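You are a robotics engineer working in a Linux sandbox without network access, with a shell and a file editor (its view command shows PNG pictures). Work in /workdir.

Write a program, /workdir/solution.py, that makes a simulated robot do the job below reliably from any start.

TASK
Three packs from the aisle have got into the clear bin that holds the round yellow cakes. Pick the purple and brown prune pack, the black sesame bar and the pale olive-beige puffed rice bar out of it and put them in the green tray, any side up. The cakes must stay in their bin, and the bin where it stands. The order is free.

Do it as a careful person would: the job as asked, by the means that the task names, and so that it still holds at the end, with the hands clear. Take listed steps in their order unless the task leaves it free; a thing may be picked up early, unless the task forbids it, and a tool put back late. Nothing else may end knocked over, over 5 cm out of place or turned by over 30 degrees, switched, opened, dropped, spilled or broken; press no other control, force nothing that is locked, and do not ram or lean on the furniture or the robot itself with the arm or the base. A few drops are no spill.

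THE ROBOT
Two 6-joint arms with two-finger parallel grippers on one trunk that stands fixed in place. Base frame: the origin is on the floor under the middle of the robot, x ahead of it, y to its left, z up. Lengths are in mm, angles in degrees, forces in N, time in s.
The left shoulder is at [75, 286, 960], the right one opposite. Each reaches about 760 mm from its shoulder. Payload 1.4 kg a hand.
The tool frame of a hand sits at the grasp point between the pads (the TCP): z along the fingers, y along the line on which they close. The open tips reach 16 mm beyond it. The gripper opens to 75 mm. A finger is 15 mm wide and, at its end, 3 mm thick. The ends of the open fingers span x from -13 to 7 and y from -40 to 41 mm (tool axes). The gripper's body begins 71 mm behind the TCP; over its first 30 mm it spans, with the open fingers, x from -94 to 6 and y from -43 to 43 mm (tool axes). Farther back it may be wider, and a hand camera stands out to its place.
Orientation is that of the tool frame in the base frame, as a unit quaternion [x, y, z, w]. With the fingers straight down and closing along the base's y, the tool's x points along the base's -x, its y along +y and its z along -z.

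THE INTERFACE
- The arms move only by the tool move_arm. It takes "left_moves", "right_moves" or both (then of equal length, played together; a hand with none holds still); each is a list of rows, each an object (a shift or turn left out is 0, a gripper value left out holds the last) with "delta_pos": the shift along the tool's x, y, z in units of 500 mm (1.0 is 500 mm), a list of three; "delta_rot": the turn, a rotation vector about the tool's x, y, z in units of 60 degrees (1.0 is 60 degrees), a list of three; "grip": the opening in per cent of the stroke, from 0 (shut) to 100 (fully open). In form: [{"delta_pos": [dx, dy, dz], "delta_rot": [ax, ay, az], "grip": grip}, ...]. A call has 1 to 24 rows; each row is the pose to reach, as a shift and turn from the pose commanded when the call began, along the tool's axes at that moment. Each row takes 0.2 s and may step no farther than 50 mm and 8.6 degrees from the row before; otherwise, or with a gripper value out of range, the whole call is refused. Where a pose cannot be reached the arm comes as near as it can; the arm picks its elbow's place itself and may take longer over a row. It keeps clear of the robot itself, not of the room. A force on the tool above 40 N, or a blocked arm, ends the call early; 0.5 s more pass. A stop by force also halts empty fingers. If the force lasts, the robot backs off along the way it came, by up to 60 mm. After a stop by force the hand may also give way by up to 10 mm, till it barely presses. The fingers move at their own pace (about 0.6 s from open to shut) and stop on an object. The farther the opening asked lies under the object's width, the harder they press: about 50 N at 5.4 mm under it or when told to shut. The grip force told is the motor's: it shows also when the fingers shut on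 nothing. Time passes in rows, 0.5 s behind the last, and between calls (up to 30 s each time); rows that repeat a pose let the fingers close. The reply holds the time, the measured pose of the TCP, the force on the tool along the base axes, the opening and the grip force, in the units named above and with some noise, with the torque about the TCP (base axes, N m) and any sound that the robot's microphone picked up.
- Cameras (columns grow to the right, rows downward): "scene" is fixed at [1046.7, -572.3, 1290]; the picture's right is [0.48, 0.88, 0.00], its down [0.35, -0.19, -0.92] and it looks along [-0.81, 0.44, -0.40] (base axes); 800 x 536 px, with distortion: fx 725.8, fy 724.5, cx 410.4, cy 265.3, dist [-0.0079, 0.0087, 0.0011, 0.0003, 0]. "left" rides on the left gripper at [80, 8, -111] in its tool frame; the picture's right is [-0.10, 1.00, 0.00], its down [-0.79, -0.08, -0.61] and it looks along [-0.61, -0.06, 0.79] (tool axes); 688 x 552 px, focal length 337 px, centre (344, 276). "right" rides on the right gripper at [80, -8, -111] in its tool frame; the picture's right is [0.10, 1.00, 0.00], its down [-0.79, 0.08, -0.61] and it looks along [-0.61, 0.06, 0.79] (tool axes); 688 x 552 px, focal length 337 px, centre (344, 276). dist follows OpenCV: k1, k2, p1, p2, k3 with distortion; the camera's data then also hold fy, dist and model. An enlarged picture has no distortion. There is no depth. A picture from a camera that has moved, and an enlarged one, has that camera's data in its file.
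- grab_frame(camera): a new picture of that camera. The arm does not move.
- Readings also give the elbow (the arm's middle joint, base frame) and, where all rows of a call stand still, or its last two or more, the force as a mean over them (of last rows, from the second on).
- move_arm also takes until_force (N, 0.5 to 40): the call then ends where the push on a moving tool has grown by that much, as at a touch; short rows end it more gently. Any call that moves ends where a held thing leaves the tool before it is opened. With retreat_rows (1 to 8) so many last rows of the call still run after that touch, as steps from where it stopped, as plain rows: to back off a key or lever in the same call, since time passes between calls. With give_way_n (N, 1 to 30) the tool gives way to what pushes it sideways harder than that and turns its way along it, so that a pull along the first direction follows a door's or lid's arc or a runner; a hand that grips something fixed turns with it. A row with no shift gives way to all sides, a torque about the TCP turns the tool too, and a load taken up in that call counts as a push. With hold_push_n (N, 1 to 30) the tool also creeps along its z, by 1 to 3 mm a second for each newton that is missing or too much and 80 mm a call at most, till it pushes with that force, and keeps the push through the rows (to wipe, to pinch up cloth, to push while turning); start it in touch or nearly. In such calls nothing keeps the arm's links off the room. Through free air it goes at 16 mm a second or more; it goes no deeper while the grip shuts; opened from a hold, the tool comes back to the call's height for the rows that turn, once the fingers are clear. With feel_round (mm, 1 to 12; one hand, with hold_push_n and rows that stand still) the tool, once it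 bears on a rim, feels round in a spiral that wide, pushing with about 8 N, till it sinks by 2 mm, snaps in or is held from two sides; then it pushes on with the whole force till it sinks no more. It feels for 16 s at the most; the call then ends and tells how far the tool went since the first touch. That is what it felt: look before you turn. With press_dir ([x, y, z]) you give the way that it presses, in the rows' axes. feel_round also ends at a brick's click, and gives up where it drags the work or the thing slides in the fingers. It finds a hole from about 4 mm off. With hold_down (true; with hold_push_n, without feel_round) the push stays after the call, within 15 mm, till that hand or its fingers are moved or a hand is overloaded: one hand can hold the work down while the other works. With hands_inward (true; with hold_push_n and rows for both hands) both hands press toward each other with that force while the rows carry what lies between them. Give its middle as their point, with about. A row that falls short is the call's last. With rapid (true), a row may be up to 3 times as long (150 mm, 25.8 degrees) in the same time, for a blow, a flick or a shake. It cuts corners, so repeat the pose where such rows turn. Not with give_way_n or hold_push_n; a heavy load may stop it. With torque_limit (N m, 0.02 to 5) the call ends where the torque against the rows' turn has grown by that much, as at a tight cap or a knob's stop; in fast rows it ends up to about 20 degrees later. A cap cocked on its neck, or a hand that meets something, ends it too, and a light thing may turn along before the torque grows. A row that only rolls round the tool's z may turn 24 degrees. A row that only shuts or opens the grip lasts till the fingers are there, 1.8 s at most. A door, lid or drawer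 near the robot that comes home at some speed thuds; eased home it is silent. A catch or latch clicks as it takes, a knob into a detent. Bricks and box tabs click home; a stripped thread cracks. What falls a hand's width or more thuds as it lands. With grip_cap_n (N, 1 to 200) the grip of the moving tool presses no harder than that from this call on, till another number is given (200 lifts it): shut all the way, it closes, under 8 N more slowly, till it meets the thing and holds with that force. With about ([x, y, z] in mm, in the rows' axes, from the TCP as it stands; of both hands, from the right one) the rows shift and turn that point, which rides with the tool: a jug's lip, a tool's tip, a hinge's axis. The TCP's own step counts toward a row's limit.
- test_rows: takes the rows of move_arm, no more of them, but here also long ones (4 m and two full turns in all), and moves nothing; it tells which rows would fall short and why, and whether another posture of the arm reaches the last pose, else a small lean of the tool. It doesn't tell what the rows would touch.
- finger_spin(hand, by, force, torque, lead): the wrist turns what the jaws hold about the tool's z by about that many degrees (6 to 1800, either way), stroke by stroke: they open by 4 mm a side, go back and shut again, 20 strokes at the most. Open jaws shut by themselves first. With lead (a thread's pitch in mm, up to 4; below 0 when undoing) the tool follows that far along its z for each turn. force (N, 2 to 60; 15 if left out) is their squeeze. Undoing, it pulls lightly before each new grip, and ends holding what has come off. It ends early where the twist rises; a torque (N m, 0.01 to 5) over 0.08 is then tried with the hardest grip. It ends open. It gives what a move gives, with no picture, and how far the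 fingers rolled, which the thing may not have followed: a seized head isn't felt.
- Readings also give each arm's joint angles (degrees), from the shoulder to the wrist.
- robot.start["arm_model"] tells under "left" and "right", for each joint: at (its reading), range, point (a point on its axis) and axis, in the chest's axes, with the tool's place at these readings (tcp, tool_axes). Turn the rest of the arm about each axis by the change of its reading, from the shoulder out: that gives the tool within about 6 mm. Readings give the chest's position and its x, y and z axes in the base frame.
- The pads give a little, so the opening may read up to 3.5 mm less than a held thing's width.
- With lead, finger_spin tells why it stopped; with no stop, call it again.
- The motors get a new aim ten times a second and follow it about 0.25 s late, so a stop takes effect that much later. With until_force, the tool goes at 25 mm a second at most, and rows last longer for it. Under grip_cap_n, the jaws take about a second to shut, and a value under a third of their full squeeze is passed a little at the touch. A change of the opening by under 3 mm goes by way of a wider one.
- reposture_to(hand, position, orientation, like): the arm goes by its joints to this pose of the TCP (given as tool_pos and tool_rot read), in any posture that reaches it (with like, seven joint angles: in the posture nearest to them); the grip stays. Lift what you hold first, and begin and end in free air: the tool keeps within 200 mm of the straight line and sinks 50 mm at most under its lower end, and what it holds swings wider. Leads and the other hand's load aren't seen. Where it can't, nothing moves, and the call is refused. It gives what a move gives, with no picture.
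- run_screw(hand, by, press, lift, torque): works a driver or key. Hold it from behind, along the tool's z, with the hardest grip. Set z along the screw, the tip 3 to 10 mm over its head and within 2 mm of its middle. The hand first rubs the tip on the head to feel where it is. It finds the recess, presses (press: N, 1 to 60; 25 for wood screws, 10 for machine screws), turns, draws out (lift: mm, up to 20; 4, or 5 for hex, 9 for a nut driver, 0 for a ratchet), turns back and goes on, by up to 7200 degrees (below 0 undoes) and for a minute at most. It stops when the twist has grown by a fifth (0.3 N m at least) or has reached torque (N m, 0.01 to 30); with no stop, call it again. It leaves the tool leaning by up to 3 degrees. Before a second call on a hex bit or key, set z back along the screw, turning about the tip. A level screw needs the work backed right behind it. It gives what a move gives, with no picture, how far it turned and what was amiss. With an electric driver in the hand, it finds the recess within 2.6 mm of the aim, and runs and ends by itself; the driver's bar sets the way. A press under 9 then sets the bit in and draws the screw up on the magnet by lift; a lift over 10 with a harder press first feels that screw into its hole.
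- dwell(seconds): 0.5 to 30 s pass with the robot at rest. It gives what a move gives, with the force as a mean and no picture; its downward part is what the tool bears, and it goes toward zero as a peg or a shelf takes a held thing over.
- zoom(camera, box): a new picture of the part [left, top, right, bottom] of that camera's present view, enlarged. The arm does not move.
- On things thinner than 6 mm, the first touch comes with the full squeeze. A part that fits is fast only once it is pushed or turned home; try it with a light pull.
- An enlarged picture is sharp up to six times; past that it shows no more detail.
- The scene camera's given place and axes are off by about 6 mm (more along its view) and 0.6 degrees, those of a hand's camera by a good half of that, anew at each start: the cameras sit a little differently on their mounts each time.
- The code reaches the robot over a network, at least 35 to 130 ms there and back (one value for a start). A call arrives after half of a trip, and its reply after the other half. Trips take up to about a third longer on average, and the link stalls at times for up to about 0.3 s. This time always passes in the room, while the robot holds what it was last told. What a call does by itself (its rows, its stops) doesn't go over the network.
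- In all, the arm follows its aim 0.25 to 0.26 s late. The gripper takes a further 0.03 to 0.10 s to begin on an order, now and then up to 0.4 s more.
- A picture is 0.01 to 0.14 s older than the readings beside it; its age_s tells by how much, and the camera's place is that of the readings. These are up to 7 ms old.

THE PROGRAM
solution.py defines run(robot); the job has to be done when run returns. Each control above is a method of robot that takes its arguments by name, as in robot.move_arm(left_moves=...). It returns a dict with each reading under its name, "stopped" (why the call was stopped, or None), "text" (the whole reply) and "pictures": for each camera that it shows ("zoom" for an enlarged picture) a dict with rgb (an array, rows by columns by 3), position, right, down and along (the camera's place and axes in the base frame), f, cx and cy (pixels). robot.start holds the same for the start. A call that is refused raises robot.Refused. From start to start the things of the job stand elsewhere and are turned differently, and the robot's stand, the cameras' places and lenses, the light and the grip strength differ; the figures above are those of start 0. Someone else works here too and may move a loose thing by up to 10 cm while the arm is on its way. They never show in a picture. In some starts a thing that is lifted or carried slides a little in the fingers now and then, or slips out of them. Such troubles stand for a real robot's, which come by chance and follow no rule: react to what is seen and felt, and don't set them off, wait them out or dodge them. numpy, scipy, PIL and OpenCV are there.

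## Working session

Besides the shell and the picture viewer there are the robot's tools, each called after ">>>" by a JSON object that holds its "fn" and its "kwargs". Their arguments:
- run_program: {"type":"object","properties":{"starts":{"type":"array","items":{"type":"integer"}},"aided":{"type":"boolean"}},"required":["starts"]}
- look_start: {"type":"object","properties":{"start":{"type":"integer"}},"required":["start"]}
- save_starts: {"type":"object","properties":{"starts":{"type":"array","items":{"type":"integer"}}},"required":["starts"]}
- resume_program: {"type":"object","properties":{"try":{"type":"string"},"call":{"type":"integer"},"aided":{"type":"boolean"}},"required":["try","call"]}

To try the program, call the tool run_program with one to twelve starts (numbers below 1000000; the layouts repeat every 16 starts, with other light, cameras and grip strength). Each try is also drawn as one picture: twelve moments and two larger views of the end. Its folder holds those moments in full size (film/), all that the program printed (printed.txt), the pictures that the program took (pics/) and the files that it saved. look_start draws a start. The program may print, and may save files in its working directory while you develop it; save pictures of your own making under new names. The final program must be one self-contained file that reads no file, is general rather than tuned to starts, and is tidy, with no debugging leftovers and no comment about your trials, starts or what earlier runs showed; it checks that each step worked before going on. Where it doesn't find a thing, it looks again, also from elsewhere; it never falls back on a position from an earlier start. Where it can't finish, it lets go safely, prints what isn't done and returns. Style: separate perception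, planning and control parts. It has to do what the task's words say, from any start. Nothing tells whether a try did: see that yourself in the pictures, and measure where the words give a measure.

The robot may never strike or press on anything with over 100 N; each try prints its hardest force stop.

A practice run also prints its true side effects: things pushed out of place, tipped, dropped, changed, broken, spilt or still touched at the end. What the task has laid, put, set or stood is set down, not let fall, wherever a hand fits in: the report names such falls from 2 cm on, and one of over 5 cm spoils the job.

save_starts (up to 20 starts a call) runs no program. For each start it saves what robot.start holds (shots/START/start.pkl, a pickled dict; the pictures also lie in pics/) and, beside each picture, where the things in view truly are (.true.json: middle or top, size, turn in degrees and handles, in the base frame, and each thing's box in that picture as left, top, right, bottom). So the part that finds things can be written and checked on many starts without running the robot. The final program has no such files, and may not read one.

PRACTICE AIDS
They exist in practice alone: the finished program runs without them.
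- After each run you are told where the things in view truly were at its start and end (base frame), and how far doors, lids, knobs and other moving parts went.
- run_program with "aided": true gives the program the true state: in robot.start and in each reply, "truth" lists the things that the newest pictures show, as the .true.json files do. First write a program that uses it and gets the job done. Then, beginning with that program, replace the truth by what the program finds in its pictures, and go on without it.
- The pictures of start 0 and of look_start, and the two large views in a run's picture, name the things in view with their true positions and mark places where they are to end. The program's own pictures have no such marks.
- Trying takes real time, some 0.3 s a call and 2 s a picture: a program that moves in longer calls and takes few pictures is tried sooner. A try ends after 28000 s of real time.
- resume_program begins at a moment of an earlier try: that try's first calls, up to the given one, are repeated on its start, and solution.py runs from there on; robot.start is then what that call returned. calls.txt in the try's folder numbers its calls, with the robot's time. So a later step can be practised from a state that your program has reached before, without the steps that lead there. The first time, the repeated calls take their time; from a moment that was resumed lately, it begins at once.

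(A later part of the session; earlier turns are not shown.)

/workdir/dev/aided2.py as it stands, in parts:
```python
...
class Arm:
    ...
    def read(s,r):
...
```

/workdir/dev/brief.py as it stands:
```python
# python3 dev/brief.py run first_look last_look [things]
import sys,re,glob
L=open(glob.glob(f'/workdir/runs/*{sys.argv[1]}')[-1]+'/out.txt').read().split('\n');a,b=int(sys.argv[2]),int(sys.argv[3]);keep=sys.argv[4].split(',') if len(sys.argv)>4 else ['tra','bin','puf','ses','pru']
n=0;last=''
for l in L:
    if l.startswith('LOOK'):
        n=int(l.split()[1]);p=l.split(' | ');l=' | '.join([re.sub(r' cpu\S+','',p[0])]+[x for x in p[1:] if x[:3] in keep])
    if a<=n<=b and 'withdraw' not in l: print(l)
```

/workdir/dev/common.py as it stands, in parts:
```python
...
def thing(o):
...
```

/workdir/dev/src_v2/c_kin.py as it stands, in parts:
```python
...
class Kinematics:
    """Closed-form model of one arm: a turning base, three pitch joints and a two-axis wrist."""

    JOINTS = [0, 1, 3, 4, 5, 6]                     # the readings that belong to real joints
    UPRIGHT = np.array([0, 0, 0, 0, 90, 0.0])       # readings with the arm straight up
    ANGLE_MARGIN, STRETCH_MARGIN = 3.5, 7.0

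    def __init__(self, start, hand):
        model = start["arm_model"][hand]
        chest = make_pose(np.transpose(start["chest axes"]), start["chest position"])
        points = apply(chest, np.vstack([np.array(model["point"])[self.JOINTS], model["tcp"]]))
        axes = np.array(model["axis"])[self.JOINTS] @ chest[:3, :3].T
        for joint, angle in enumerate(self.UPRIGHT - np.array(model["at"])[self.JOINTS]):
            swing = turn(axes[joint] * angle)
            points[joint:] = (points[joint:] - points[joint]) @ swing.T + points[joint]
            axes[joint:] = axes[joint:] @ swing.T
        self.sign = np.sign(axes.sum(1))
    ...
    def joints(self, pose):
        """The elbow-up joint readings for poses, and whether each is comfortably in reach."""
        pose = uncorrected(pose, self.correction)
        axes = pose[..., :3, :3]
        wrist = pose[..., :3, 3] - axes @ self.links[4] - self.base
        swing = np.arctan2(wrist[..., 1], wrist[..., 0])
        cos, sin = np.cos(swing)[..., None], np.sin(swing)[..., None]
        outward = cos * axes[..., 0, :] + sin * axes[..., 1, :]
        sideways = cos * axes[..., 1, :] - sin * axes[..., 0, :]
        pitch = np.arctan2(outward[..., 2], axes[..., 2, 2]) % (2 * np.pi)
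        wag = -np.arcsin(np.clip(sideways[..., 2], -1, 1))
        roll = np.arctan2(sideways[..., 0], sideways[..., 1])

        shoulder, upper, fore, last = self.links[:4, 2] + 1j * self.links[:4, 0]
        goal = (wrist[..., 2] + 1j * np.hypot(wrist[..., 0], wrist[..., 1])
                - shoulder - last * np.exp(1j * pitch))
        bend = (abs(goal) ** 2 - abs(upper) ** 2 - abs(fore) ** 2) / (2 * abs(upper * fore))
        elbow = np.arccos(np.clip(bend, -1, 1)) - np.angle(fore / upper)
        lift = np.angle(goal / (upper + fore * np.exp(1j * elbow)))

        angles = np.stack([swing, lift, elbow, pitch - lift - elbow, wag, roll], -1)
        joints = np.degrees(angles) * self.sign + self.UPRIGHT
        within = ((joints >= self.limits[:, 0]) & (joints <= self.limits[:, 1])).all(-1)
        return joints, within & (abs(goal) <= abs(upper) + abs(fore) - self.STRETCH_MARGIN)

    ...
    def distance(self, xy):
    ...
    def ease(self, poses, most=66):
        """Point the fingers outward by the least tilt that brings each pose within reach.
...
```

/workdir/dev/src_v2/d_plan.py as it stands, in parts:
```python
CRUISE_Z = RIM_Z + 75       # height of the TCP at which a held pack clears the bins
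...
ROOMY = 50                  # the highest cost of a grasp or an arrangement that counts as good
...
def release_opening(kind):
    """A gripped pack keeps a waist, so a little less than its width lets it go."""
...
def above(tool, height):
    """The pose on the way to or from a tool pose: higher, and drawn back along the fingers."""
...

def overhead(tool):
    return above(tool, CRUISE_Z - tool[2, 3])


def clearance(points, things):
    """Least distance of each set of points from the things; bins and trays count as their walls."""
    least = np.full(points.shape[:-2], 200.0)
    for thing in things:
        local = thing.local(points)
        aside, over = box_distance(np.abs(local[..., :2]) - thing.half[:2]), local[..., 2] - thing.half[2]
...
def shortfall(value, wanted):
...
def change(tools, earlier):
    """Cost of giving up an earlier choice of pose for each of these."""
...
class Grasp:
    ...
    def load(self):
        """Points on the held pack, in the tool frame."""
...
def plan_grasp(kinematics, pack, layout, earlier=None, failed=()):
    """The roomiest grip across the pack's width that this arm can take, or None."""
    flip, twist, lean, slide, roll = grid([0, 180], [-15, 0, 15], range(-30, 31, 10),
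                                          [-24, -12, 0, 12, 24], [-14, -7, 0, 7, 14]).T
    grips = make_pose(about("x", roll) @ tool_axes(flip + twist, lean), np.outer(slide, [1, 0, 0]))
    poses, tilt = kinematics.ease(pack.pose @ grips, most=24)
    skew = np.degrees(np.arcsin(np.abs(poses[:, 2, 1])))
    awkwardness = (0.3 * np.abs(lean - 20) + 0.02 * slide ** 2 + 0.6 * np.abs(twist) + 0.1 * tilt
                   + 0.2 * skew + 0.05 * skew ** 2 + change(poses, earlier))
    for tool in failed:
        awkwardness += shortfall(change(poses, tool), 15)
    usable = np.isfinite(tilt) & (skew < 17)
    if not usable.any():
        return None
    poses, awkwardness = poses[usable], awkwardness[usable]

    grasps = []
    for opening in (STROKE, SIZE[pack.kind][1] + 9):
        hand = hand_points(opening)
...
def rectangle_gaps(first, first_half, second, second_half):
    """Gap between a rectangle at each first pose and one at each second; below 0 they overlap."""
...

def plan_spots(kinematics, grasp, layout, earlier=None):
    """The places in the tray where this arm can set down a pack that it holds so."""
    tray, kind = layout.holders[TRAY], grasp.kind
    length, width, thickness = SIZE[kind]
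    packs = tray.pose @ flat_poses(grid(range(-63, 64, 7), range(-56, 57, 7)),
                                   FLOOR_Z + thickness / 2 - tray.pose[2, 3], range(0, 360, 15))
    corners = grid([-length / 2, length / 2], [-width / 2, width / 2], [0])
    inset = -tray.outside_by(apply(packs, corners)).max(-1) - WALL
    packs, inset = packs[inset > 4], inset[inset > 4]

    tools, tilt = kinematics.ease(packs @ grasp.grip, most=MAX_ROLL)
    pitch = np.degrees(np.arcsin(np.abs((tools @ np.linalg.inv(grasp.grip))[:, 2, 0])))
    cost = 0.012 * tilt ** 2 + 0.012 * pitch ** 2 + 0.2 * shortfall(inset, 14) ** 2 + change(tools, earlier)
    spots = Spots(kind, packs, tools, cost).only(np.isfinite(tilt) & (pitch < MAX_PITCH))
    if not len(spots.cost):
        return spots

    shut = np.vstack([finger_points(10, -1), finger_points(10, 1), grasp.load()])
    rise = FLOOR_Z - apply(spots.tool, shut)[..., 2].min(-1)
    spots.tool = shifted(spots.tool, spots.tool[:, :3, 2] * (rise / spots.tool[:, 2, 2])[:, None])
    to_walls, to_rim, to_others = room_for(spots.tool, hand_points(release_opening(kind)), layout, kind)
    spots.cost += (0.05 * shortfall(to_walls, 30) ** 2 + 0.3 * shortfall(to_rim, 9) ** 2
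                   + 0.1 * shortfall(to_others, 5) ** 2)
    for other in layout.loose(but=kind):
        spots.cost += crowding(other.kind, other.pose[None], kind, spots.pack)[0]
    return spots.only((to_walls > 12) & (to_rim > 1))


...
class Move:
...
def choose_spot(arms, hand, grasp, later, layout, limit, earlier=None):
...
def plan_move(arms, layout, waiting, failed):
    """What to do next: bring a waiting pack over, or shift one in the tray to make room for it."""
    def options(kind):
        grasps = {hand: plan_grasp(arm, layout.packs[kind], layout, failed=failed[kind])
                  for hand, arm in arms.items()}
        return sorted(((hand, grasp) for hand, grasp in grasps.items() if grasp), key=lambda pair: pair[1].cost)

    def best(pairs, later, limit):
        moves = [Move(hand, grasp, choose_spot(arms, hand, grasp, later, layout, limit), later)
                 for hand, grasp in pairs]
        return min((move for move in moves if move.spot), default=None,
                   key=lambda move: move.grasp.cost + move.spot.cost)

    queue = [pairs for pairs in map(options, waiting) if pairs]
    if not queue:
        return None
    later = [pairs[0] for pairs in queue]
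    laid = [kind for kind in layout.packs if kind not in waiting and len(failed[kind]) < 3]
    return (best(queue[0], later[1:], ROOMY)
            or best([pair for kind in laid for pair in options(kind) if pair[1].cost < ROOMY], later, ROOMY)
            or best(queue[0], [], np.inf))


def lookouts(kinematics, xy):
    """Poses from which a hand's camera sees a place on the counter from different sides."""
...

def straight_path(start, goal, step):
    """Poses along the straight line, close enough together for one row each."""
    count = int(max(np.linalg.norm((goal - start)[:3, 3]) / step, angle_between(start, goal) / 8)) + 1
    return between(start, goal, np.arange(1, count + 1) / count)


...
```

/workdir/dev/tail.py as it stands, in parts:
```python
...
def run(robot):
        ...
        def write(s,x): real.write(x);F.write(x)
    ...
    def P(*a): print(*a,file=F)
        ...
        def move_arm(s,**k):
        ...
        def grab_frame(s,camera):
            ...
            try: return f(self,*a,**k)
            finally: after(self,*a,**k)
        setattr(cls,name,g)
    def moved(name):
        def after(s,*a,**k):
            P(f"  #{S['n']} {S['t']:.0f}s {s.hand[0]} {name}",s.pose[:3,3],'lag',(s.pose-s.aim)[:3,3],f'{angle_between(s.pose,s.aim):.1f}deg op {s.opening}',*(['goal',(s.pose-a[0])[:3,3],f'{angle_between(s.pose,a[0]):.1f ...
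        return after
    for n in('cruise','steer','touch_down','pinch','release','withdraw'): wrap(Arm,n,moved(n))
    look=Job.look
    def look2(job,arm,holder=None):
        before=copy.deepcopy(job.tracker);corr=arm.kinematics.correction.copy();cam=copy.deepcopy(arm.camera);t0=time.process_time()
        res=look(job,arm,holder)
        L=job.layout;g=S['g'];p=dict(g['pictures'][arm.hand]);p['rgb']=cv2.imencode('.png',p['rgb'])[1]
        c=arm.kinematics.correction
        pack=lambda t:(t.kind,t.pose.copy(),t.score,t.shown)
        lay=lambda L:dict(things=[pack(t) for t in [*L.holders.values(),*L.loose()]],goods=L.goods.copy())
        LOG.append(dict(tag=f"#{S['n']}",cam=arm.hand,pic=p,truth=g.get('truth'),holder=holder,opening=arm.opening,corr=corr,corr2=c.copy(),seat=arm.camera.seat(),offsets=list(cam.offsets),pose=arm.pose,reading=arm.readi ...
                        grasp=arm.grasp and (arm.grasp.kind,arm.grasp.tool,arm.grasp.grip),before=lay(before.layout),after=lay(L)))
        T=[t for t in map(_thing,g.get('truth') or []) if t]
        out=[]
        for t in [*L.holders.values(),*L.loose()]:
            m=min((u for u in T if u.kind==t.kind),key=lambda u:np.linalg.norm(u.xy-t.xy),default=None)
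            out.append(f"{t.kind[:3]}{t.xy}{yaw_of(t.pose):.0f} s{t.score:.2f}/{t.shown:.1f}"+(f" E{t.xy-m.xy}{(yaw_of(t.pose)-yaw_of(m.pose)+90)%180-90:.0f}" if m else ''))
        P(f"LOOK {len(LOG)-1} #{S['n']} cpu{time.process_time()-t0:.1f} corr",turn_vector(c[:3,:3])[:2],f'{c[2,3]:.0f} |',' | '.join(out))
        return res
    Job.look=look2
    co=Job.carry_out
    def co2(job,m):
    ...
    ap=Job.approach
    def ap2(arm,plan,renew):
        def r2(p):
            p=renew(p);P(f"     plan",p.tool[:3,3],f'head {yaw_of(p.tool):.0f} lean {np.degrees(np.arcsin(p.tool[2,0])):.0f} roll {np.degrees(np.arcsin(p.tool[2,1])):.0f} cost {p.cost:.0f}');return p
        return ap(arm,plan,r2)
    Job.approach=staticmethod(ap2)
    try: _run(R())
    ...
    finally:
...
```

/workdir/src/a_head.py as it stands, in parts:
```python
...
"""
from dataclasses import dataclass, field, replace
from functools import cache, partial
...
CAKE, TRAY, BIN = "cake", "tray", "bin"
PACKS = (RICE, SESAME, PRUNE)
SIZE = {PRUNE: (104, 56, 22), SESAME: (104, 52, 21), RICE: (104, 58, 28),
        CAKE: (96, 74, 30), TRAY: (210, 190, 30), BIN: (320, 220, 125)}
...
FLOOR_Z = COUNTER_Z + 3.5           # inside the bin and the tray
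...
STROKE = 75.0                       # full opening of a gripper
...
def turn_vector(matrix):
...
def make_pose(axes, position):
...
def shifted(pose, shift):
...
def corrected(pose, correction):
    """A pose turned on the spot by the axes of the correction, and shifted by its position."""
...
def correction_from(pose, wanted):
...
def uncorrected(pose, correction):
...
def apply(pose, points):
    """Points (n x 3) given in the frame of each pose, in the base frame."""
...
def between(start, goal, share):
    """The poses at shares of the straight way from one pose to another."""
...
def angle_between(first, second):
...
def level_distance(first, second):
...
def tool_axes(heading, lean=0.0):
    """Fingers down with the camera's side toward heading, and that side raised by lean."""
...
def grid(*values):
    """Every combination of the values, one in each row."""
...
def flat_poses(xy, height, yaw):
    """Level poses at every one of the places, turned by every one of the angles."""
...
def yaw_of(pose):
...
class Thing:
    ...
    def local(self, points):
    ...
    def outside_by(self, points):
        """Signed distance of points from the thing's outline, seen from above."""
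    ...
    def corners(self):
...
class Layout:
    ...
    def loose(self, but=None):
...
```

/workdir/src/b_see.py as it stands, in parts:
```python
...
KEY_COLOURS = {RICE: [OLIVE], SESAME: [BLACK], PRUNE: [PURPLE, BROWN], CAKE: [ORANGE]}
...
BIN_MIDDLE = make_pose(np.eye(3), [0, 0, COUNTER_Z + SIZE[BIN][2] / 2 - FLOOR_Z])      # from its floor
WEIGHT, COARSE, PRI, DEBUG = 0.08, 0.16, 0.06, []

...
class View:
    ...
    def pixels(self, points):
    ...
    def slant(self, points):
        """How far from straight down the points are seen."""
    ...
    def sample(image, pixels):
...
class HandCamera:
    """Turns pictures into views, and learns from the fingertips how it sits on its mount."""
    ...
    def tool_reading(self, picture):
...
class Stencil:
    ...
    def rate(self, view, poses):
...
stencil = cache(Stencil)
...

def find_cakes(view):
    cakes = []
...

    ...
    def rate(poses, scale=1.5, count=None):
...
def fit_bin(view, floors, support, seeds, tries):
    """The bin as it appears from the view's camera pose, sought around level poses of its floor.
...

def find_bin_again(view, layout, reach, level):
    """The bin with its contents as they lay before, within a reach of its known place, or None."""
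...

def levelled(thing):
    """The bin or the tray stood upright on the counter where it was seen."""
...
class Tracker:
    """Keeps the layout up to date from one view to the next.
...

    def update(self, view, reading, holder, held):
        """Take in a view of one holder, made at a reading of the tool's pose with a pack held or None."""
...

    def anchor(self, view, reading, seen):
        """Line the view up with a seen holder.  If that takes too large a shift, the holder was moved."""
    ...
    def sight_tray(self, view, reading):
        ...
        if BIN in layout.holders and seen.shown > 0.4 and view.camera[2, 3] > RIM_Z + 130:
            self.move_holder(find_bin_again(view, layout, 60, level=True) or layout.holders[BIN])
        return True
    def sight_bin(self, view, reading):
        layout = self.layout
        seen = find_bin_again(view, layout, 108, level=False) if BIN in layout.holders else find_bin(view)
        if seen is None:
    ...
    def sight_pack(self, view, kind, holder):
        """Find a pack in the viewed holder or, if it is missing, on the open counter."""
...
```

```bash
cd /workdir && for r in 009_start0 009_start3 010_start1 010_start6 010_start12; do echo $r; grep -E "MOVE|touch_down|pinch|Setback|!!" runs/$r/out.txt | cut -c1-150; done; python3 dev/brief.py 010_start6 2 13 ses | cut -c1-170
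```

```text
009_start0
MOVE right puffed rice bar grasp 18 op 67 spot 13 [454 107] 2
  #19 35s r touch_down [468 -114 831] lag [4 1 5] 1.2deg op 74.8 goal [4 1 4] 1.0deg read z 828.8
  #22 41s r pinch [464 -112 830] lag [0 2 4] 0.9deg op 22.0
  #36 70s r touch_down [448 125 831] lag [1 3 6] 1.1deg op 18.9 goal [1 2 4] 1.0deg read z 837.7
MOVE right sesame bar grasp 4 op 75.0 spot 26 [419 68] 1
  #56 100s r touch_down [576 -106 827] lag [-0 0 5] 0.8deg op 75.1 goal [0 1 5] 1.0deg read z 827.9
  #59 108s r pinch [577 -106 827] lag [1 0 4] 0.7deg op 6.4
  #75 136s r touch_down [414 70 825] lag [0 2 5] 1.2deg op 5.8 goal [1 1 3] 1.2deg read z 830.2
MOVE right prune pack grasp 12 op 75.0 spot 8 [435 194] 0
  #97 163s r touch_down [565 -198 828] lag [0 1 7] 1.0deg op 74.9 goal [-0 -1 3] 1.5deg read z 829.6
  #101 171s r pinch [568 -199 824] lag [2 -1 2] 1.0deg op 5.9
  #117 192s r touch_down [445 191 826] lag [1 5 5] 1.8deg op 6.0 goal [2 4 -1] 3.3deg read z 834.4
MOVE right sesame bar grasp 16 op 75.0 spot 15 [427 50] 0
  #153 248s r touch_down [394 91 827] lag [-0 5 5] 1.8deg op 61.9 goal [-0 5 1] 1.6deg read z 837.8
Setback: the sesame bar is not between the fingers
009_start3
MOVE left sesame bar grasp 39 op 75.0 spot 23 [483 149] 2
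Setback: the left hand has no room at the sesame bar
MOVE left puffed rice bar grasp 33 op 75.0 spot 28 [390 233] 2
  #24 53s l touch_down [412 -95 825] lag [-0 -1 6] 0.9deg op 75.0 goal [1 -0 3] 0.9deg read z 835.7
  #27 60s l pinch [414 -96 825] lag [2 -2 6] 1.0deg op 16.3
  #40 86s l touch_down [392 237 831] lag [6 -2 7] 1.7deg op 8.2 goal [4 -3 8] 1.6deg read z 833.0
MOVE right prune pack grasp 4 op 75.0 spot 3 [437 162] 0
  #62 115s r touch_down [518 -139 829] lag [1 3 5] 0.9deg op 74.8 goal [-0 4 5] 2.3deg read z 828.0
  #65 122s r pinch [518 -140 828] lag [1 2 4] 0.7deg op 7.9
  #78 138s r touch_down [430 178 828] lag [1 3 5] 1.3deg op 6.1 goal [-0 1 2] 1.1deg read z 836.3
MOVE left sesame bar grasp 47 op 75.0 spot 5 [463 263] 0
Setback: the left hand has no room at the sesame bar
MOVE left sesame bar grasp 38 op 75.0 spot 7 [459 257] 0
  #104 176s l touch_down [518 -64 837] lag [-0 0 10] 0.9deg op 74.7 goal [-1 -1 9] 2.0deg read z 849.4
  #107 184s l pinch [519 -65 831] lag [1 -0 4] 0.9deg op 3.9
  #121 203s l touch_down [466 258 827] lag [9 -1 6] 2.2deg op 4.2 goal [6 -2 -1] 2.0deg read z 835.3
010_start1
MOVE right puffed rice bar grasp 17 op 67 spot 24 [445 194] 2
  #22 41s r touch_down [418 -102 825] lag [3 1 6] 0.9deg op 67.2 goal [3 1 -1] 0.7deg read z 826.9
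  #25 45s r pinch [416 -103 824] lag [1 0 5] 0.4deg op 31.9
  #41 77s r touch_down [447 132 832] lag [2 3 8] 1.4deg op 24.4 goal [3 1 -6] 1.2deg read z 837.2
MOVE right sesame bar grasp 7 op 75.0 spot 0 [358 148] 1
  #61 109s r touch_down [525 -92 827] lag [5 1 5] 1.6deg op 74.9 goal [4 1 5] 1.4deg read z 826.4
  #64 114s r pinch [524 -92 827] lag [5 1 5] 1.3deg op 26.2
  #78 142s r touch_down [370 138 829] lag [1 2 6] 1.3deg op 6.0 goal [2 0 7] 1.0deg read z 834.4
MOVE right prune pack grasp 2 op 75.0 spot 0 [358 213] 0
  #97 167s r touch_down [515 -209 825] lag [0 3 5] 1.3deg op 75.0 goal [-1 1 4] 1.4deg read z 823.9
  #100 172s r pinch [517 -210 824] lag [1 2 4] 0.8deg op 28.9
  #113 190s r touch_down [372 216 825] lag [0 1 6] 0.7deg op 14.1 goal [2 -1 2] 0.6deg read z 836.3
MOVE right sesame bar grasp 14 op 75.0 spot 0 [356 115] 0
Setback: the sesame bar is not where it was
010_start6
MOVE right sesame bar grasp 7 op 75.0 spot 22 [506 120] 1
  #37 66s r touch_down [583 -71 832] lag [1 -1 4] 0.8deg op 74.8 goal [4 -1 6] 1.0deg read z 819.9
  #40 73s r pinch [583 -71 829] lag [1 -1 1] 0.6deg op 10.9
  #59 102s r touch_down [520 94 832] lag [0 4 4] 1.1deg op 6.2 goal [3 5 -2] 1.5deg read z 825.7
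MOVE left sesame bar grasp 11 op 75.0 spot 46 [566 63] 2
  #85 145s l touch_down [518 101 835] lag [1 2 8] 1.0deg op 75.1 goal [-1 1 8] 0.5deg read z 830.9
  #89 152s l pinch [518 99 828] lag [1 1 1] 0.5deg op 6.8
  #103 175s l touch_down [541 81 827] lag [1 1 6] 0.6deg op 6.5 goal [2 0 1] 1.9deg read z 824.2
MOVE right puffed rice bar grasp 50 op 67 spot 49 [492 145] 1
Setback: the right hand has no room at the puffed rice bar
MOVE left puffed rice bar grasp 41 op 67 spot 16 [556 177] 1
  #128 215s l touch_down [462 -53 824] lag [2 1 5] 1.0deg op 67.7 goal [3 0 2] 2.1deg read z 823.7
  #131 219s l pinch [460 -52 824] lag [1 1 5] 0.5deg op 29.3
  #143 238s l touch_down [554 185 828] lag [4 1 5] 0.8deg op 22.3 goal [4 1 7] 0.7deg read z 822.7
MOVE right prune pack grasp 7 op 75.0 spot 24 [486 160] 0
  #163 266s r touch_down [566 -166 843] lag [-0 2 6] 0.4deg op 74.9 goal [0 -1 14] 1.6deg read z 832.7
  #166 273s r pinch [567 -167 841] lag [0 1 3] 0.4deg op 7.7
  #184 294s r touch_down [470 161 831] lag [3 7 6] 2.6deg op 2.8 goal [8 10 -17] 3.2deg read z 816.3
010_start12
MOVE right puffed rice bar grasp 16 op 67 spot 1 [480 120] 0
  #19 35s r touch_down [468 -118 830] lag [3 -1 6] 0.9deg op 66.6 goal [2 0 4] 0.5deg read z 831.0
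  #23 41s r pinch [466 -116 829] lag [1 1 4] 0.8deg op 30.1
  #38 63s r touch_down [478 138 826] lag [4 3 6] 2.1deg op 22.7 goal [5 3 -3] 1.9deg read z 834.9
MOVE left puffed rice bar grasp 2 op 75.0 spot 12 [490 107] 2
  #61 100s l touch_down [490 124 825] lag [-0 1 5] 0.4deg op 74.9 goal [0 0 5] 1.8deg read z 820.9
  #64 106s l pinch [491 122 824] lag [1 -0 5] 0.7deg op 31.6
  #77 130s l touch_down [500 100 824] lag [3 -2 5] 0.8deg op 24.2 goal [3 -0 3] 0.4deg read z 819.2
MOVE right sesame bar grasp 7 op 75.0 spot 38 [438 167] 1
  #103 167s r touch_down [574 -112 820] lag [2 -2 5] 1.2deg op 74.6 goal [1 -2 -2] 1.3deg read z 828.9
  #106 173s r pinch [573 -110 820] lag [1 0 5] 0.7deg op 20.6
  #120 191s r touch_down [434 175 827] lag [-0 1 7] 1.3deg op 8.5 goal [-2 3 1] 1.3deg read z 838.2
MOVE left sesame bar grasp 0 op 75.0 spot 6 [492 214] 1
  #140 224s l touch_down [433 167 826] lag [2 -2 5] 0.8deg op 75.0 goal [2 -2 4] 3.3deg read z 821.0
  #143 230s l pinch [432 168 824] lag [1 -1 5] 0.5deg op 10.8
  #156 250s l touch_down [495 210 827] lag [2 -1 5] 0.7deg op 9.8 goal [1 0 1] 1.6deg read z 819.3
MOVE right prune pack grasp 9 op 75.0 spot 3 [425 158] 0
  #183 285s r touch_down [585 -160 829] lag [1 1 5] 0.7deg op 74.4 goal [3 2 3] 2.8deg read z 830.3
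  #187 292s r pinch [585 -162 826] lag [1 0 2] 0.6deg op 19.1
  #201 310s r touch_down [432 169 823] lag [4 3 5] 1.9deg op 7.8 goal [6 3 -6] 1.7deg read z 833.2
LOOK 2 #9 corr [0 -0] -6 | ses[577 -74]91 s0.52/1.0 E[8 -18]1
MOVE right sesame bar grasp 7 op 75.0 spot 22 [506 120] 1
  #10 35s l cruise [291 378 1009] lag [1 -2 -1] 0.7deg op 75.1
  #11 40s r cruise [572 -99 997] lag [-2 -3 -3] 1.1deg op 74.8
LOOK 3 #12 corr [0 0] 0 | ses[538 -72]89 s0.57/1.0 E[-31 -16]-1
     plan [536 -64 826] head 91 lean 20 roll 7 cost 31
  #13 43s r cruise [526 -92 992] lag [-1 -2 -8] 0.9deg op 74.8
LOOK 4 #14 corr [1 0] 3 | ses[570 -66]87 s0.73/1.0 E[1 -10]-3
     plan [569 -58 827] head 89 lean 20 roll 7 cost 19
  #15 45s r cruise [554 -85 999] lag [-4 -1 -1] 0.9deg op 74.8
LOOK 5 #16 corr [1 -3] 12 | ses[563 -63]87 s0.73/1.0 E[-6 -7]-3
     plan [561 -56 827] head 89 lean 20 roll 7 cost 10
  #17 48s r steer [555 -78 917] lag [1 -2 5] 0.6deg op 74.8
LOOK 6 #18 corr [1 -3] 12 | ses[573 -63]86 s0.76/1.0 E[4 -7]-4
     plan [573 -55 823] head 86 lean 21 roll 1 cost 11
  #19 50s r steer [564 -73 903] lag [-5 1 -5] 1.1deg op 74.8
LOOK 7 #20 corr [1 -3] 12 | ses[558 -67]86 s0.66/1.0 E[-11 -11]-4
     plan [559 -58 822] head 86 lean 20 roll 0 cost 9
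  #21 52s r steer [558 -78 897] lag [-2 0 -10] 0.5deg op 74.8
LOOK 8 #22 corr [1 -3] 12 | ses[579 -65]88 s0.75/1.0 E[10 -9]-2
     plan [578 -58 827] head 90 lean 20 roll 7 cost 17
  #23 54s r steer [568 -78 902] lag [-3 -1 -10] 1.6deg op 74.8
LOOK 9 #24 corr [1 -3] 12 | ses[578 -63]86 s0.73/1.0 E[9 -7]-4
     plan [578 -55 824] head 87 lean 21 roll 3 cost 9
  #25 56s r steer [580 -68 875] lag [3 -3 9] 0.9deg op 74.8
LOOK 10 #26 corr [1 -3] 12 | ses[579 -60]86 s0.74/1.0 E[10 -4]-4
     plan [578 -64 824] head 87 lean 21 roll 3 cost 8
  #27 58s r steer [576 -70 871] lag [1 2 6] 0.9deg op 74.8
LOOK 11 #28 corr [1 -3] 12 | ses[581 -64]88 s0.70/1.0 E[12 -8]-2
     plan [580 -68 827] head 90 lean 20 roll 7 cost 12
  #29 60s r steer [569 -78 861] lag [-6 1 -8] 1.4deg op 74.8
LOOK 12 #30 corr [1 -3] 12 | ses[581 -65]87 s0.72/1.0 E[12 -9]-3
     plan [579 -70 827] head 89 lean 20 roll 7 cost 11
  #31 61s r steer [575 -78 860] lag [-3 1 -1] 0.8deg op 74.8
  #32 62s r steer [582 -73 842] lag [0 -3 5] 0.3deg op 74.8
  #37 66s r touch_down [583 -71 832] lag [1 -1 4] 0.8deg op 74.8 goal [4 -1 6] 1.0deg read z 819.9
LOOK 13 #38 corr [1 -3] 12 | ses[579 -60]86 s0.78/1.0 E[10 -4]-4
  #40 73s r pinch [583 -71 829] lag [1 -1 1] 0.6deg op 10.9
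  #43 84s r cruise [477 110 993] lag [-2 -2 -7] 1.0deg op 6.3
```

```bash
cd /workdir && python3 - <<'P'
s=open('src/b_see.py').read()
a=s.index('def find_bin_again');b=s.index('def levelled(')
s=s[:a]+'''def find_bin_again(view, layout, level):
    """The bin near its known place, with its contents as they lay before, or None."""
    last, reach = layout.holders[BIN], 60 if level else 108
    floor = last.pose @ np.linalg.inv(BIN_MIDDLE)
    contents = [(thing.kind, np.linalg.inv(floor) @ thing.pose) for thing in layout.loose()
                if last.holds(thing) and view.slant(thing.pose[:3, 3]) < 55]

    def likeness(floors, spacing):
        return sum(stencil(kind, spacing).rate(view, floors @ place).clip(0) for kind, place in contents)

    def support(floors, spacing):
        strayed = level_distance(floors, floor) / reach, yaw_of(np.linalg.inv(floor) @ floors) / 14
        return 0.003 * spacing ** 2 * likeness(floors, spacing) - 0.06 * np.hypot(*strayed) ** 2

    steps = np.linspace(-reach, reach, 25)
    floors = flat_poses(last.xy + grid(steps, steps), FLOOR_Z, yaw_of(floor) + np.arange(-9, 10, 3))
    seen = fit_bin(view, floors, support, 30, 0 if level else 6000)
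    found = seen.pose @ np.linalg.inv(BIN_MIDDLE)
    shown = sum(stencil(kind, 10).shown(view, found @ place) for kind, place in contents)
    DEBUG.append((round(seen.score,2), round(seen.shown,2), round(likeness(found, 5),2), round(shown,2)))
    borne_out = likeness(found, 5) > 0.1 + 0.2 * shown or seen.shown > 0.3 and shown < 1
    return seen if seen.score > 0.45 and borne_out else None


'''+s[b:]
s=s.replace("WEIGHT, COARSE, PRI, DEBUG = 0.08, 0.16, 0.06, []","DEBUG = []")
s=s.replace("find_bin_again(view, layout, 60, level=True)","find_bin_again(view, layout, level=True)").replace("find_bin_again(view, layout, 108, level=False)","find_bin_again(view, layout, level=False)")
a=s.index('    def update(self, view');b=s.index('    def anchor(')
s=s[:a]+'''    def sight_holder(self, view, reading, holder):
        """Line up a view, made at a reading of the tool's pose, with a holder; tell if that was seen."""
        return self.sight_tray(view, reading) if holder == TRAY else self.sight_bin(view, reading)

'''+s[b:]
s=s.replace('''def find_cakes(view):''','''def in_fingers(view, kind):
    """Whether a pack of that kind shows just ahead of the fingertips."""
    points = apply(view.tool, grid(range(14, 35, 4), range(-8, 9, 4), [4]))
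    return np.isin(view.sample(view.unscreened, view.pixels(points)), KEY_COLOURS[kind]).mean() > 0.45


def find_cakes(view):''')
open('src/b_see.py','w').write(s)

s=open('src/c_kin.py').read()
s=s.replace("    ANGLE_MARGIN, STRETCH_MARGIN = 3.5, 7.0\n\n    def __init__(self, start, hand):\n","    ANGLE_MARGIN = 3.5\n\n    def __init__(self, start, hand, spare):\n        \"\"\"A pose counts as in reach if the arm could stretch farther by the spare length.\"\"\"\n        self.spare = spare\n").replace("self.STRETCH_MARGIN","self.spare")
open('src/c_kin.py','w').write(s)

s=open('src/d_plan.py').read()
s=s.replace('''def overhead(tool):
    return above(tool, CRUISE_Z - tool[2, 3])
''','''def overhead(tool):
    return above(tool, CRUISE_Z - tool[2, 3])


def drift(pose, tool):
    """How far a pose is off the way down to a tool pose.  It matters most toward either finger."""
    off = (pose - above(tool, pose[2, 3] - tool[2, 3]))[:3, 3]
    return max(abs(off @ tool[:3, 1]), np.linalg.norm(off) / 2, angle_between(pose, tool))
''')
s=s.replace('''        awkwardness += shortfall(change(poses, tool), 15)''','''        awkwardness += 8 + shortfall(change(poses, tool), 10)''')
s=s.replace("failed=failed[kind])\n","failed=failed[kind, hand])\n")
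s=s.replace('''    laid = [kind for kind in layout.packs if kind not in waiting and len(failed[kind]) < 3]
    return (best(queue[0], later[1:], ROOMY)
            or best([pair for kind in laid for pair in options(kind) if pair[1].cost < ROOMY], later, ROOMY)
            or best(queue[0], [], np.inf))''','''    laid = [kind for kind in layout.packs if kind not in waiting and lies_apart(kind, layout)]
    return (best(queue[0], later[1:], ROOMY)
            or best([pair for kind in laid for pair in options(kind)], later, ROOMY)
            or best(queue[0], [], np.inf))''')
s=s.replace('''                 for hand, grasp in pairs]
        return min((move''','''                 for hand, grasp in pairs if grasp.cost < limit or grasp is queue[0][0][1]]
        return min((move''')
s=s.replace('''def plan_spots(''','''def lies_apart(kind, layout):
    """Whether a pack can be lifted without taking another one along."""
    pack = layout.packs[kind]
    return all(rectangle_gaps(pack.pose[None], pack.half, other.pose[None], other.half) > -15
               for other in layout.loose(but=kind))


def plan_spots(''')
a=s.index('def straight_path')
s=s[:a]+'''def gentle_shares(rows):
    """Shares of a way that takes so many rows at full speed, starting and stopping gently."""
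    return (1 - np.cos(np.linspace(0, np.pi, int(1.5 * rows) + 3)[1:])) / 2


def rows_between(start, goal, step):
    return max(np.linalg.norm((goal - start)[:3, 3]) / step, angle_between(start, goal) / 8)


def straight_path(start, goal):
    return between(start, goal, gentle_shares(rows_between(start, goal, 25)))


def cruise_path(kinematics, start, goal):
    """Poses from one place above the bins to another, turning the wrist the way that it can go."""
    first, last = kinematics.joints(start)[0], kinematics.joints(goal)[0]
    shift = goal[:3, 3] - start[:3, 3]
    shares = gentle_shares(max(np.linalg.norm(shift) / 40, np.abs(last - first).max() / 7))[:, None]
    poses = kinematics.pose(first + shares * (last - first))
    poses[:, :3, 3] = start[:3, 3] + shares * shift
    return poses
'''
open('src/d_plan.py','w').write(s)
P
cat > src/e_ctl.py <<'P'
# ======================================================================================
# Control
# ======================================================================================

GRIP_FORCE = 4              # N; the packs are soft
EMPTY = 1.0                 # fingers that shut this far hold nothing, unless a pack shows in them
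STOPS = ((None, 20), (85, 14), (46, 5))     # on the way down: the height, and the drift allowed there
MOST_STEPS = 30


class Setback(Exception):
    """A step did not work; the job goes on from a fresh look."""


class Arm:
    """Moves one hand.  Its poses are true ones: the readings, corrected by what its camera saw."""

    def __init__(self, robot, hand):
        self.robot, self.hand = robot, hand
        self.kinematics = Kinematics(robot.start, hand, spare=7)
        self.note(robot.start)
        self.command = self.reading
        self.camera = HandCamera(robot.start["pictures"][hand], self.reading)
        self.located = False
        self.grasp = None
        self.side = np.sign(self.kinematics.base[1])
        self.rest = make_pose(tool_axes(170 * self.side, -12), [290, 380 * self.side, CRUISE_Z + 10])

    @property
    def pose(self):
        return corrected(self.reading, self.kinematics.correction)

    @property
    def aim(self):
        return corrected(self.command, self.kinematics.correction)

    def note(self, reply):
        axes = Rotation.from_quat(reply[f"{self.hand}_tool_rot"]).as_matrix()
        self.reading = make_pose(axes, reply[f"{self.hand}_tool_pos"])
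        self.opening = reply[f"{self.hand}_opening"]

    def locate(self, pose):
        """Take in where the tool was seen to be, or None where that is not known."""
        self.located = pose is not None
        self.kinematics.correction = correction_from(self.reading, pose) if self.located else np.eye(4)

    def view(self):
        picture = self.robot.grab_frame(camera=self.hand)["pictures"][self.hand]
        self.reading = self.camera.tool_reading(picture)
        return self.camera.view(picture, self.pose, self.opening, self.grasp and self.grasp.load())

    def send(self, commands, opening, **options):
        grip = {} if opening is None else {"grip": 100 * opening / STROKE}
        for part in np.array_split(commands, len(commands) // 24 + 1):
            rows = [{"delta_pos": (step[:3, 3] / 500).tolist(),
                     "delta_rot": (turn_vector(step[:3, :3]) / 60).tolist(), **grip}
                    for step in np.linalg.inv(self.command) @ part]
            reply = self.robot.move_arm(**{f"{self.hand}_moves": rows}, **options)
            self.note(reply)
            astray = level_distance(self.reading, part[-1]) > 25 or angle_between(self.reading, part[-1]) > 15
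            self.command = self.reading if reply["stopped"] or astray else part[-1]
            if reply["stopped"] or astray:
                raise Setback(reply["stopped"] or f"the {self.hand} hand fell short of its goal")

    def follow(self, path, opening=None):
        """Go through those of the poses that are in reach."""
        poses, tilts = self.kinematics.ease(path)
        poses = uncorrected(poses[np.isfinite(tilts)], self.kinematics.correction)
        if not len(poses):
            raise Setback(f"the {self.hand} hand cannot reach its goal")
        legs = [between(*ends, np.linspace(0, 1, int(rows_between(*ends, 45)) + 2)[1:])
                for ends in zip([self.command, *poses], poses)]
        self.send(np.concatenate(legs), opening)

    def line(self, goal, opening=None):
        self.follow(straight_path(self.aim, goal), opening)

    def steer(self, goal, opening=None):
        """Go straight to a pose, aiming off by as much as the soft joints trail now."""
        trail = make_pose(self.aim[:3, :3] @ self.pose[:3, :3].T, (self.aim - self.pose)[:3, 3] * [1, 1, 0])
        self.line(corrected(goal, between(np.eye(4), trail, 0.6)), opening)

    def withdraw(self):
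        rise = CRUISE_Z - self.aim[2, 3]
        if rise > 15:
            self.follow([above(self.aim, share * rise) for share in gentle_shares(rise / 22)])

    def cruise(self, goal):
        """Go to a pose above the bins.  What the camera saw of the arm's error holds only nearby."""
        self.withdraw()
        if level_distance(self.aim, goal) > 150 or angle_between(self.aim, goal) > 50:
            self.locate(None)
        path = cruise_path(self.kinematics, self.aim, self.kinematics.ease(goal)[0])
        self.follow(path, None if self.grasp else STROKE)

    def parked(self):
        return level_distance(self.aim, self.rest) < 20

    def park(self):
        if not self.parked():
            self.cruise(self.rest)

    def touch_down(self, goal):
        """Lower the hand at a pose till something bears it, and leave it resting lightly."""
        self.steer(shifted(goal, [0, 0, 12]))
        free_lag = np.clip((self.pose - self.aim)[2, 3], 6, 10)
        while self.aim[2, 3] > goal[2, 3] - 45:
            height = self.pose[2, 3]
            self.follow([shifted(self.aim, [0, 0, -6])])
            lag = (self.pose - self.aim)[2, 3]
            if height - self.pose[2, 3] < 2.5 and lag > free_lag + 7 or lag > free_lag + 14:
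                self.follow([shifted(self.aim, [0, 0, lag - 4])])
                return
        raise Setback(f"the {self.hand} hand felt no floor")

    def pinch(self, grasp):
        self.grasp = grasp
        for _ in range(4):
            opening = self.opening
            self.send(np.array([self.command] * 2), 0, grip_cap_n=GRIP_FORCE)
            if opening - self.opening < 1:
                break

    def holds(self):
        return self.grasp is not None and (self.opening > EMPTY or in_fingers(self.view(), self.grasp.kind))

    def check_hold(self):
        if not self.holds():
            raise Setback(f"the {self.hand} hand has lost the {self.grasp.kind}")

    def release(self):
        """Open the fingers, rising so that the lower one does not dig into the floor."""
        final = release_opening(self.grasp.kind)
        rise = (final - self.opening) / 2 * abs(self.pose[2, 1])
        for opening in np.linspace(self.opening, max(final, self.opening + 12), 4)[1:]:
            self.follow([shifted(self.aim, [0, 0, (rise + 6) / 3])], min(opening, STROKE))
        self.grasp = None


class Job:
    def __init__(self, robot):
        self.arms = {hand: Arm(robot, hand) for hand in ("left", "right")}
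        self.models = [{hand: Kinematics(robot.start, hand, spare) for hand in self.arms} for spare in (22, 7)]
        self.tracker = Tracker()
        self.layout = self.tracker.layout
        self.failed = defaultdict(list)     # the tool poses of grasps that came to nothing, by pack and hand

    def run(self):
        self.survey()
        searches = 0
        for _ in range(MOST_STEPS):
            try:
                self.empty_hands()
                moves = (plan_move(models, self.layout, self.waiting(), self.failed) for models in self.models)
                move = next(filter(None, moves), None)
                if move:
                    self.carry_out(move)
                    continue
                for holder in (BIN, TRAY):
                    self.inspect(holder, searches)
                searches += 1
                if not self.unfinished() or searches > 7:
                    return
            except Setback as setback:
                print(f"Setback: {setback}")

    def in_tray(self, pack):
        return self.layout.holders[TRAY].outside_by(pack.corners()).max() < 12

    def unfinished(self):
        """The packs that have not been seen lying in the tray."""
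        done = [kind for kind, pack in self.layout.packs.items()
                if TRAY in self.layout.holders and pack.shown and self.in_tray(pack)]
        return [kind for kind in PACKS if kind not in done]

    def waiting(self):
        """The packs that lie outside the tray: untried ones first, then those nearest to it."""
        def rank(pack):
            failures = sum(len(self.failed[pack.kind, hand]) for hand in self.arms)
            return failures // 2, level_distance(pack.pose, self.layout.holders[TRAY].pose)

        return [pack.kind for pack in sorted(self.layout.packs.values(), key=rank) if not self.in_tray(pack)]

    def take_turn(self, hand):
        for other, arm in self.arms.items():
            if other != hand:
                arm.park()
        return self.arms[hand]

    def look(self, arm, *holders):
        """Find out where the hand is from the first of the holders that shows, and where the packs lie."""
        view = arm.view()
        if any(self.tracker.sight_holder(view, arm.reading, holder) for holder in holders):
            arm.locate(view.tool)
        for kind in PACKS:
            if arm.located and holders[0] in self.layout.holders and not (arm.grasp and arm.grasp.kind == kind):
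                self.tracker.sight_pack(view, kind, self.layout.holders[holders[0]])

    def look_at(self, arm, pose):
        nearer, farther = sorted(self.layout.holders.values(), key=lambda holder: holder.outside_by(pose[:3, 3]))
        self.look(arm, nearer.kind, *([farther.kind] if nearer.outside_by(pose[:3, 3]) > 0 else []))

    def survey(self):
        """Look along the counter till both the bin and the tray are found."""
        for x, y in ((480, 140), (450, 280), (450, 20), (560, 200)):
            for hand, holder in (("right", BIN), ("left", TRAY), ("left", BIN), ("right", TRAY)):
                if holder not in self.layout.holders:
                    arm = self.take_turn(hand)
                    for pose in lookouts(arm.kinematics, [x, y * arm.side])[:1]:
                        arm.cruise(pose)
                        self.look(arm, holder)
        for holder in (BIN, TRAY):
            if holder not in self.layout.holders:
                raise Setback(f"the {holder} is nowhere to be seen")

    def inspect(self, holder, number):
        """Look into a holder with the nearer hand, from the side that the number picks."""
        xy = self.layout.holders[holder].xy
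        arm = self.take_turn(min(self.arms, key=lambda hand: self.arms[hand].kinematics.distance(xy)))
        poses = lookouts(arm.kinematics, xy)
        if len(poses):
            arm.cruise(poses[number % len(poses)])
            self.look(arm, holder)

    def carry_out(self, move):
        arm, failures = self.take_turn(move.hand), self.failed[move.grasp.kind, move.hand]
        failures.append(move.grasp.tool)
        self.pick(arm, move.grasp)
        for tries_left in (2, 1, 0):
            try:
                self.place(arm, move)
                break
            except Setback as setback:
                if not tries_left or not arm.holds():
                    raise
                print(f"Setback: {setback}")
        failures.pop()

    def approach(self, arm, plan, renew):
        """Come down to just over a planned tool pose, renewing the plan from a look at each stop."""
        stop = repeats = 0
        for _ in range(12):
            height, allowed = STOPS[stop]
            if height is None or arm.pose[2, 3] > CRUISE_Z - 45 and drift(arm.pose, plan.tool) > 6:
                arm.cruise(shifted(overhead(plan.tool), [0, 0, 0 if arm.located else 25 * repeats]))
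            if height is not None:
                arm.steer(above(plan.tool, height))
            self.look_at(arm, plan.tool)
            if arm.located:
                plan = renew(plan)
            elif repeats == 2:
                raise Setback(f"the {arm.hand} hand cannot tell where it is")
            if arm.located and drift(arm.pose, plan.tool) < allowed + 2 * repeats:
                stop, repeats = stop + 1, 0
            else:
                stop, repeats = stop if drift(arm.pose, plan.tool) < 25 else 0, repeats + 1
            if stop == len(STOPS):
                return plan
        raise Setback(f"the {arm.hand} hand found no steady aim")

    @staticmethod
    def land(arm, tool, opening=None):
        arm.steer(above(tool, 37), opening)
        arm.touch_down(tool)
        if arm.pose[2, 3] > tool[2, 3] + 24:
            raise Setback(f"the {arm.hand} hand met something on its way down")

    def pick(self, arm, grasp):
        kind, packs = grasp.kind, self.layout.packs

        def renew(earlier):
            if kind not in packs:
                raise Setback(f"the {kind} is not where it was")
            renewed = plan_grasp(arm.kinematics, packs[kind], self.layout, earlier.tool, self.failed[kind, arm.hand][:-1])
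            if renewed is None:
                raise Setback(f"the {arm.hand} hand has no room at the {kind}")
            return renewed

        grasp = self.approach(arm, grasp, renew)
        self.land(arm, grasp.tool, grasp.opening)
        self.tracker.sight_pack(arm.view(), kind, self.layout.holder_at(grasp.tool))
        if kind not in packs or any(np.abs(packs[kind].local(arm.pose[:3, 3]) - grasp.grip[:3, 3])[:2] > (22, 14)):
            raise Setback(f"the {kind} is not between the fingers")
        arm.pinch(grasp)
        if not arm.holds():
            arm.release()
            raise Setback(f"the {arm.hand} hand has missed the {kind}")
        del packs[kind]
        arm.withdraw()
        arm.check_hold()

    def place(self, arm, move):
        kind, models = arm.grasp.kind, self.models[0] | {arm.hand: arm.kinematics}

        def renew(earlier):
            arm.check_hold()
            for later, limit in ((move.later, 2 * ROOMY), ([], np.inf)):
                spot = choose_spot(models, arm.hand, arm.grasp, later, self.layout, limit, earlier and earlier.tool)
                if spot:
                    return spot
            raise Setback(f"the {arm.hand} hand reaches no place in the tray")

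        arm.withdraw()
        if self.layout.holder_at(arm.pose).kind != TRAY:
            arm.locate(None)
        self.set_down(arm, self.approach(arm, renew(None), renew).tool)

    def set_down(self, arm, tool):
        kind, pack = arm.grasp.kind, tool @ np.linalg.inv(arm.grasp.grip)
        self.land(arm, tool)
        arm.release()
        self.layout.packs[kind] = Thing(kind, flat_poses(pack[:2, 3], FLOOR_Z + SIZE[kind][2] / 2, yaw_of(pack))[0], shown=0)
        self.clear_off(arm)

    def clear_off(self, arm):
        """Rise with the empty hand, open it, and see how things lie below."""
        below, arm.grasp = arm.pose, None
        arm.withdraw()
        arm.line(arm.aim, STROKE)
        self.look_at(arm, below)

    def empty_hands(self):
        """After a setback, put back what a hand still holds and get it clear."""
        for arm in self.arms.values():
            if arm.holds():
                self.set_down(arm, self.approach(arm, arm.grasp, lambda plan: plan).tool)
            elif arm.grasp or arm.aim[2, 3] < CRUISE_Z - 45:
                self.clear_off(arm)


def run(robot):
    job = Job(robot)
    for step in (job.run, job.empty_hands, *(arm.park for arm in job.arms.values())):
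        try:
            step()
        except (Setback, robot.Refused) as setback:
            print(f"Stopped: {setback}")
    for kind in job.unfinished():
        print(f"Not done: the {kind} has not been seen lying in the tray.")
P
python3 - <<'P'
s=open('/workdir/src/a_head.py').read()
s=s.replace("from dataclasses","from collections import defaultdict\nfrom dataclasses")
s=s.rstrip('\n')+'''

    def holder_at(self, pose):
        return min(self.holders.values(), key=lambda holder: holder.outside_by(pose[:3, 3]))
'''
open('/workdir/src/a_head.py','w').write(s)
s=open('/workdir/dev/tail.py').read()
s=s.replace("def look2(job,arm,holder=None):","def look2(job,arm,*holders):\n        holder=holders[0];S['sighted']=None")
s=s.replace("res=look(job,arm,holder)","res=look(job,arm,*holders)")
s=s.replace("""corr",turn_vector(c[:3,:3])[:2],f'{c[2,3]:.0f} |',""","""{holder} {'' if S['sighted'] else 'UNSIGHTED '}corr{c[:3,3]}{turn_vector(c[:3,:3])} |",""")
s=s.replace("    look=Job.look\n","""    look=Job.look
    sh=Tracker.sight_holder
    def sh2(*a):
        S['sighted']=sh(*a);return S['sighted']
    Tracker.sight_holder=sh2
    EXTRA=[];av=Arm.view
    def av2(arm):
        v=av(arm)
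        if sys._getframe(1).f_code.co_name!='look':
            p=dict(S['g']['pictures'][arm.hand]);cv2.imwrite(f"x{S['n']:03d}.jpg",p['rgb'][...,::-1])
        if arm.grasp: P('     in_fingers',in_fingers(v,arm.grasp.kind),arm.opening)
        return v
    Arm.view=av2
""")
s=s.replace("def ap2(arm,plan,renew):","def ap2(job,arm,plan,renew):").replace("return ap(arm,plan,r2)","return ap(job,arm,plan,r2)").replace("staticmethod(ap2)","ap2")
s=s.replace("cost {p.cost:.0f}')","cost {p.cost:.0f} drift {drift(arm.pose,p.tool):.0f}')")
open('/workdir/dev/tail.py','w').write(s)
P
cat dev/plansim.py
```

```text
exec(open('dev/common.py').read())
import json
from multiprocessing import Pool
def truth_layout(s):
    os=[]
    for f in glob.glob(f'shots/{s}/**/*.true.json',recursive=True):
        j=json.load(open(f));os+=j if isinstance(j,list) else j.get('things',j)
    L=Layout();T={t.kind:t for t in map(thing,os) if t}
    if BIN not in T or TRAY not in T: return None
    L.holders={BIN:T[BIN],TRAY:T[TRAY]};b=T[BIN].xy-[1.5,0]
    mk=lambda k,d,y:Thing(k,flat_poses(b+d,FLOOR_Z+SIZE[k][2]/2,y)[0])
    L.packs={PRUNE:mk(PRUNE,(16,-50),-90),SESAME:mk(SESAME,(20,54),-90),RICE:mk(RICE,(-84,45),-90)};L.cakes=[mk(CAKE,(-89,-60),0),mk(CAKE,(111,30),90)]
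    return L
def work(s):
    L=truth_layout(s)
    if not L: return f'{s} none'
    st=pickle.load(open(f'shots/{s}/start.pkl','rb'));K=Kinematics(st,'right');t0=time.time()
    gs=[plan_grasp(K,L.packs[k],L) for k in PACKS];t1=time.time()
    W=[plan_spots(K,g,L) for g in gs];t2=time.time()
    r=[arrange(W[:n],200) for n in(1,2,3)]
    return f"{s} r{K.distance(L.holders[TRAY].xy):.0f} g{[(round(g.cost),g.opening) for g in gs]} n{[len(w.cost) for w in W]} {[x and round(x.cost) for x in r]} t {t1-t0:.1f} {t2-t1:.1f} {time.time()-t2:.1f}"
with Pool(2) as P: print('\n'.join(P.map(work,range(16))))
```

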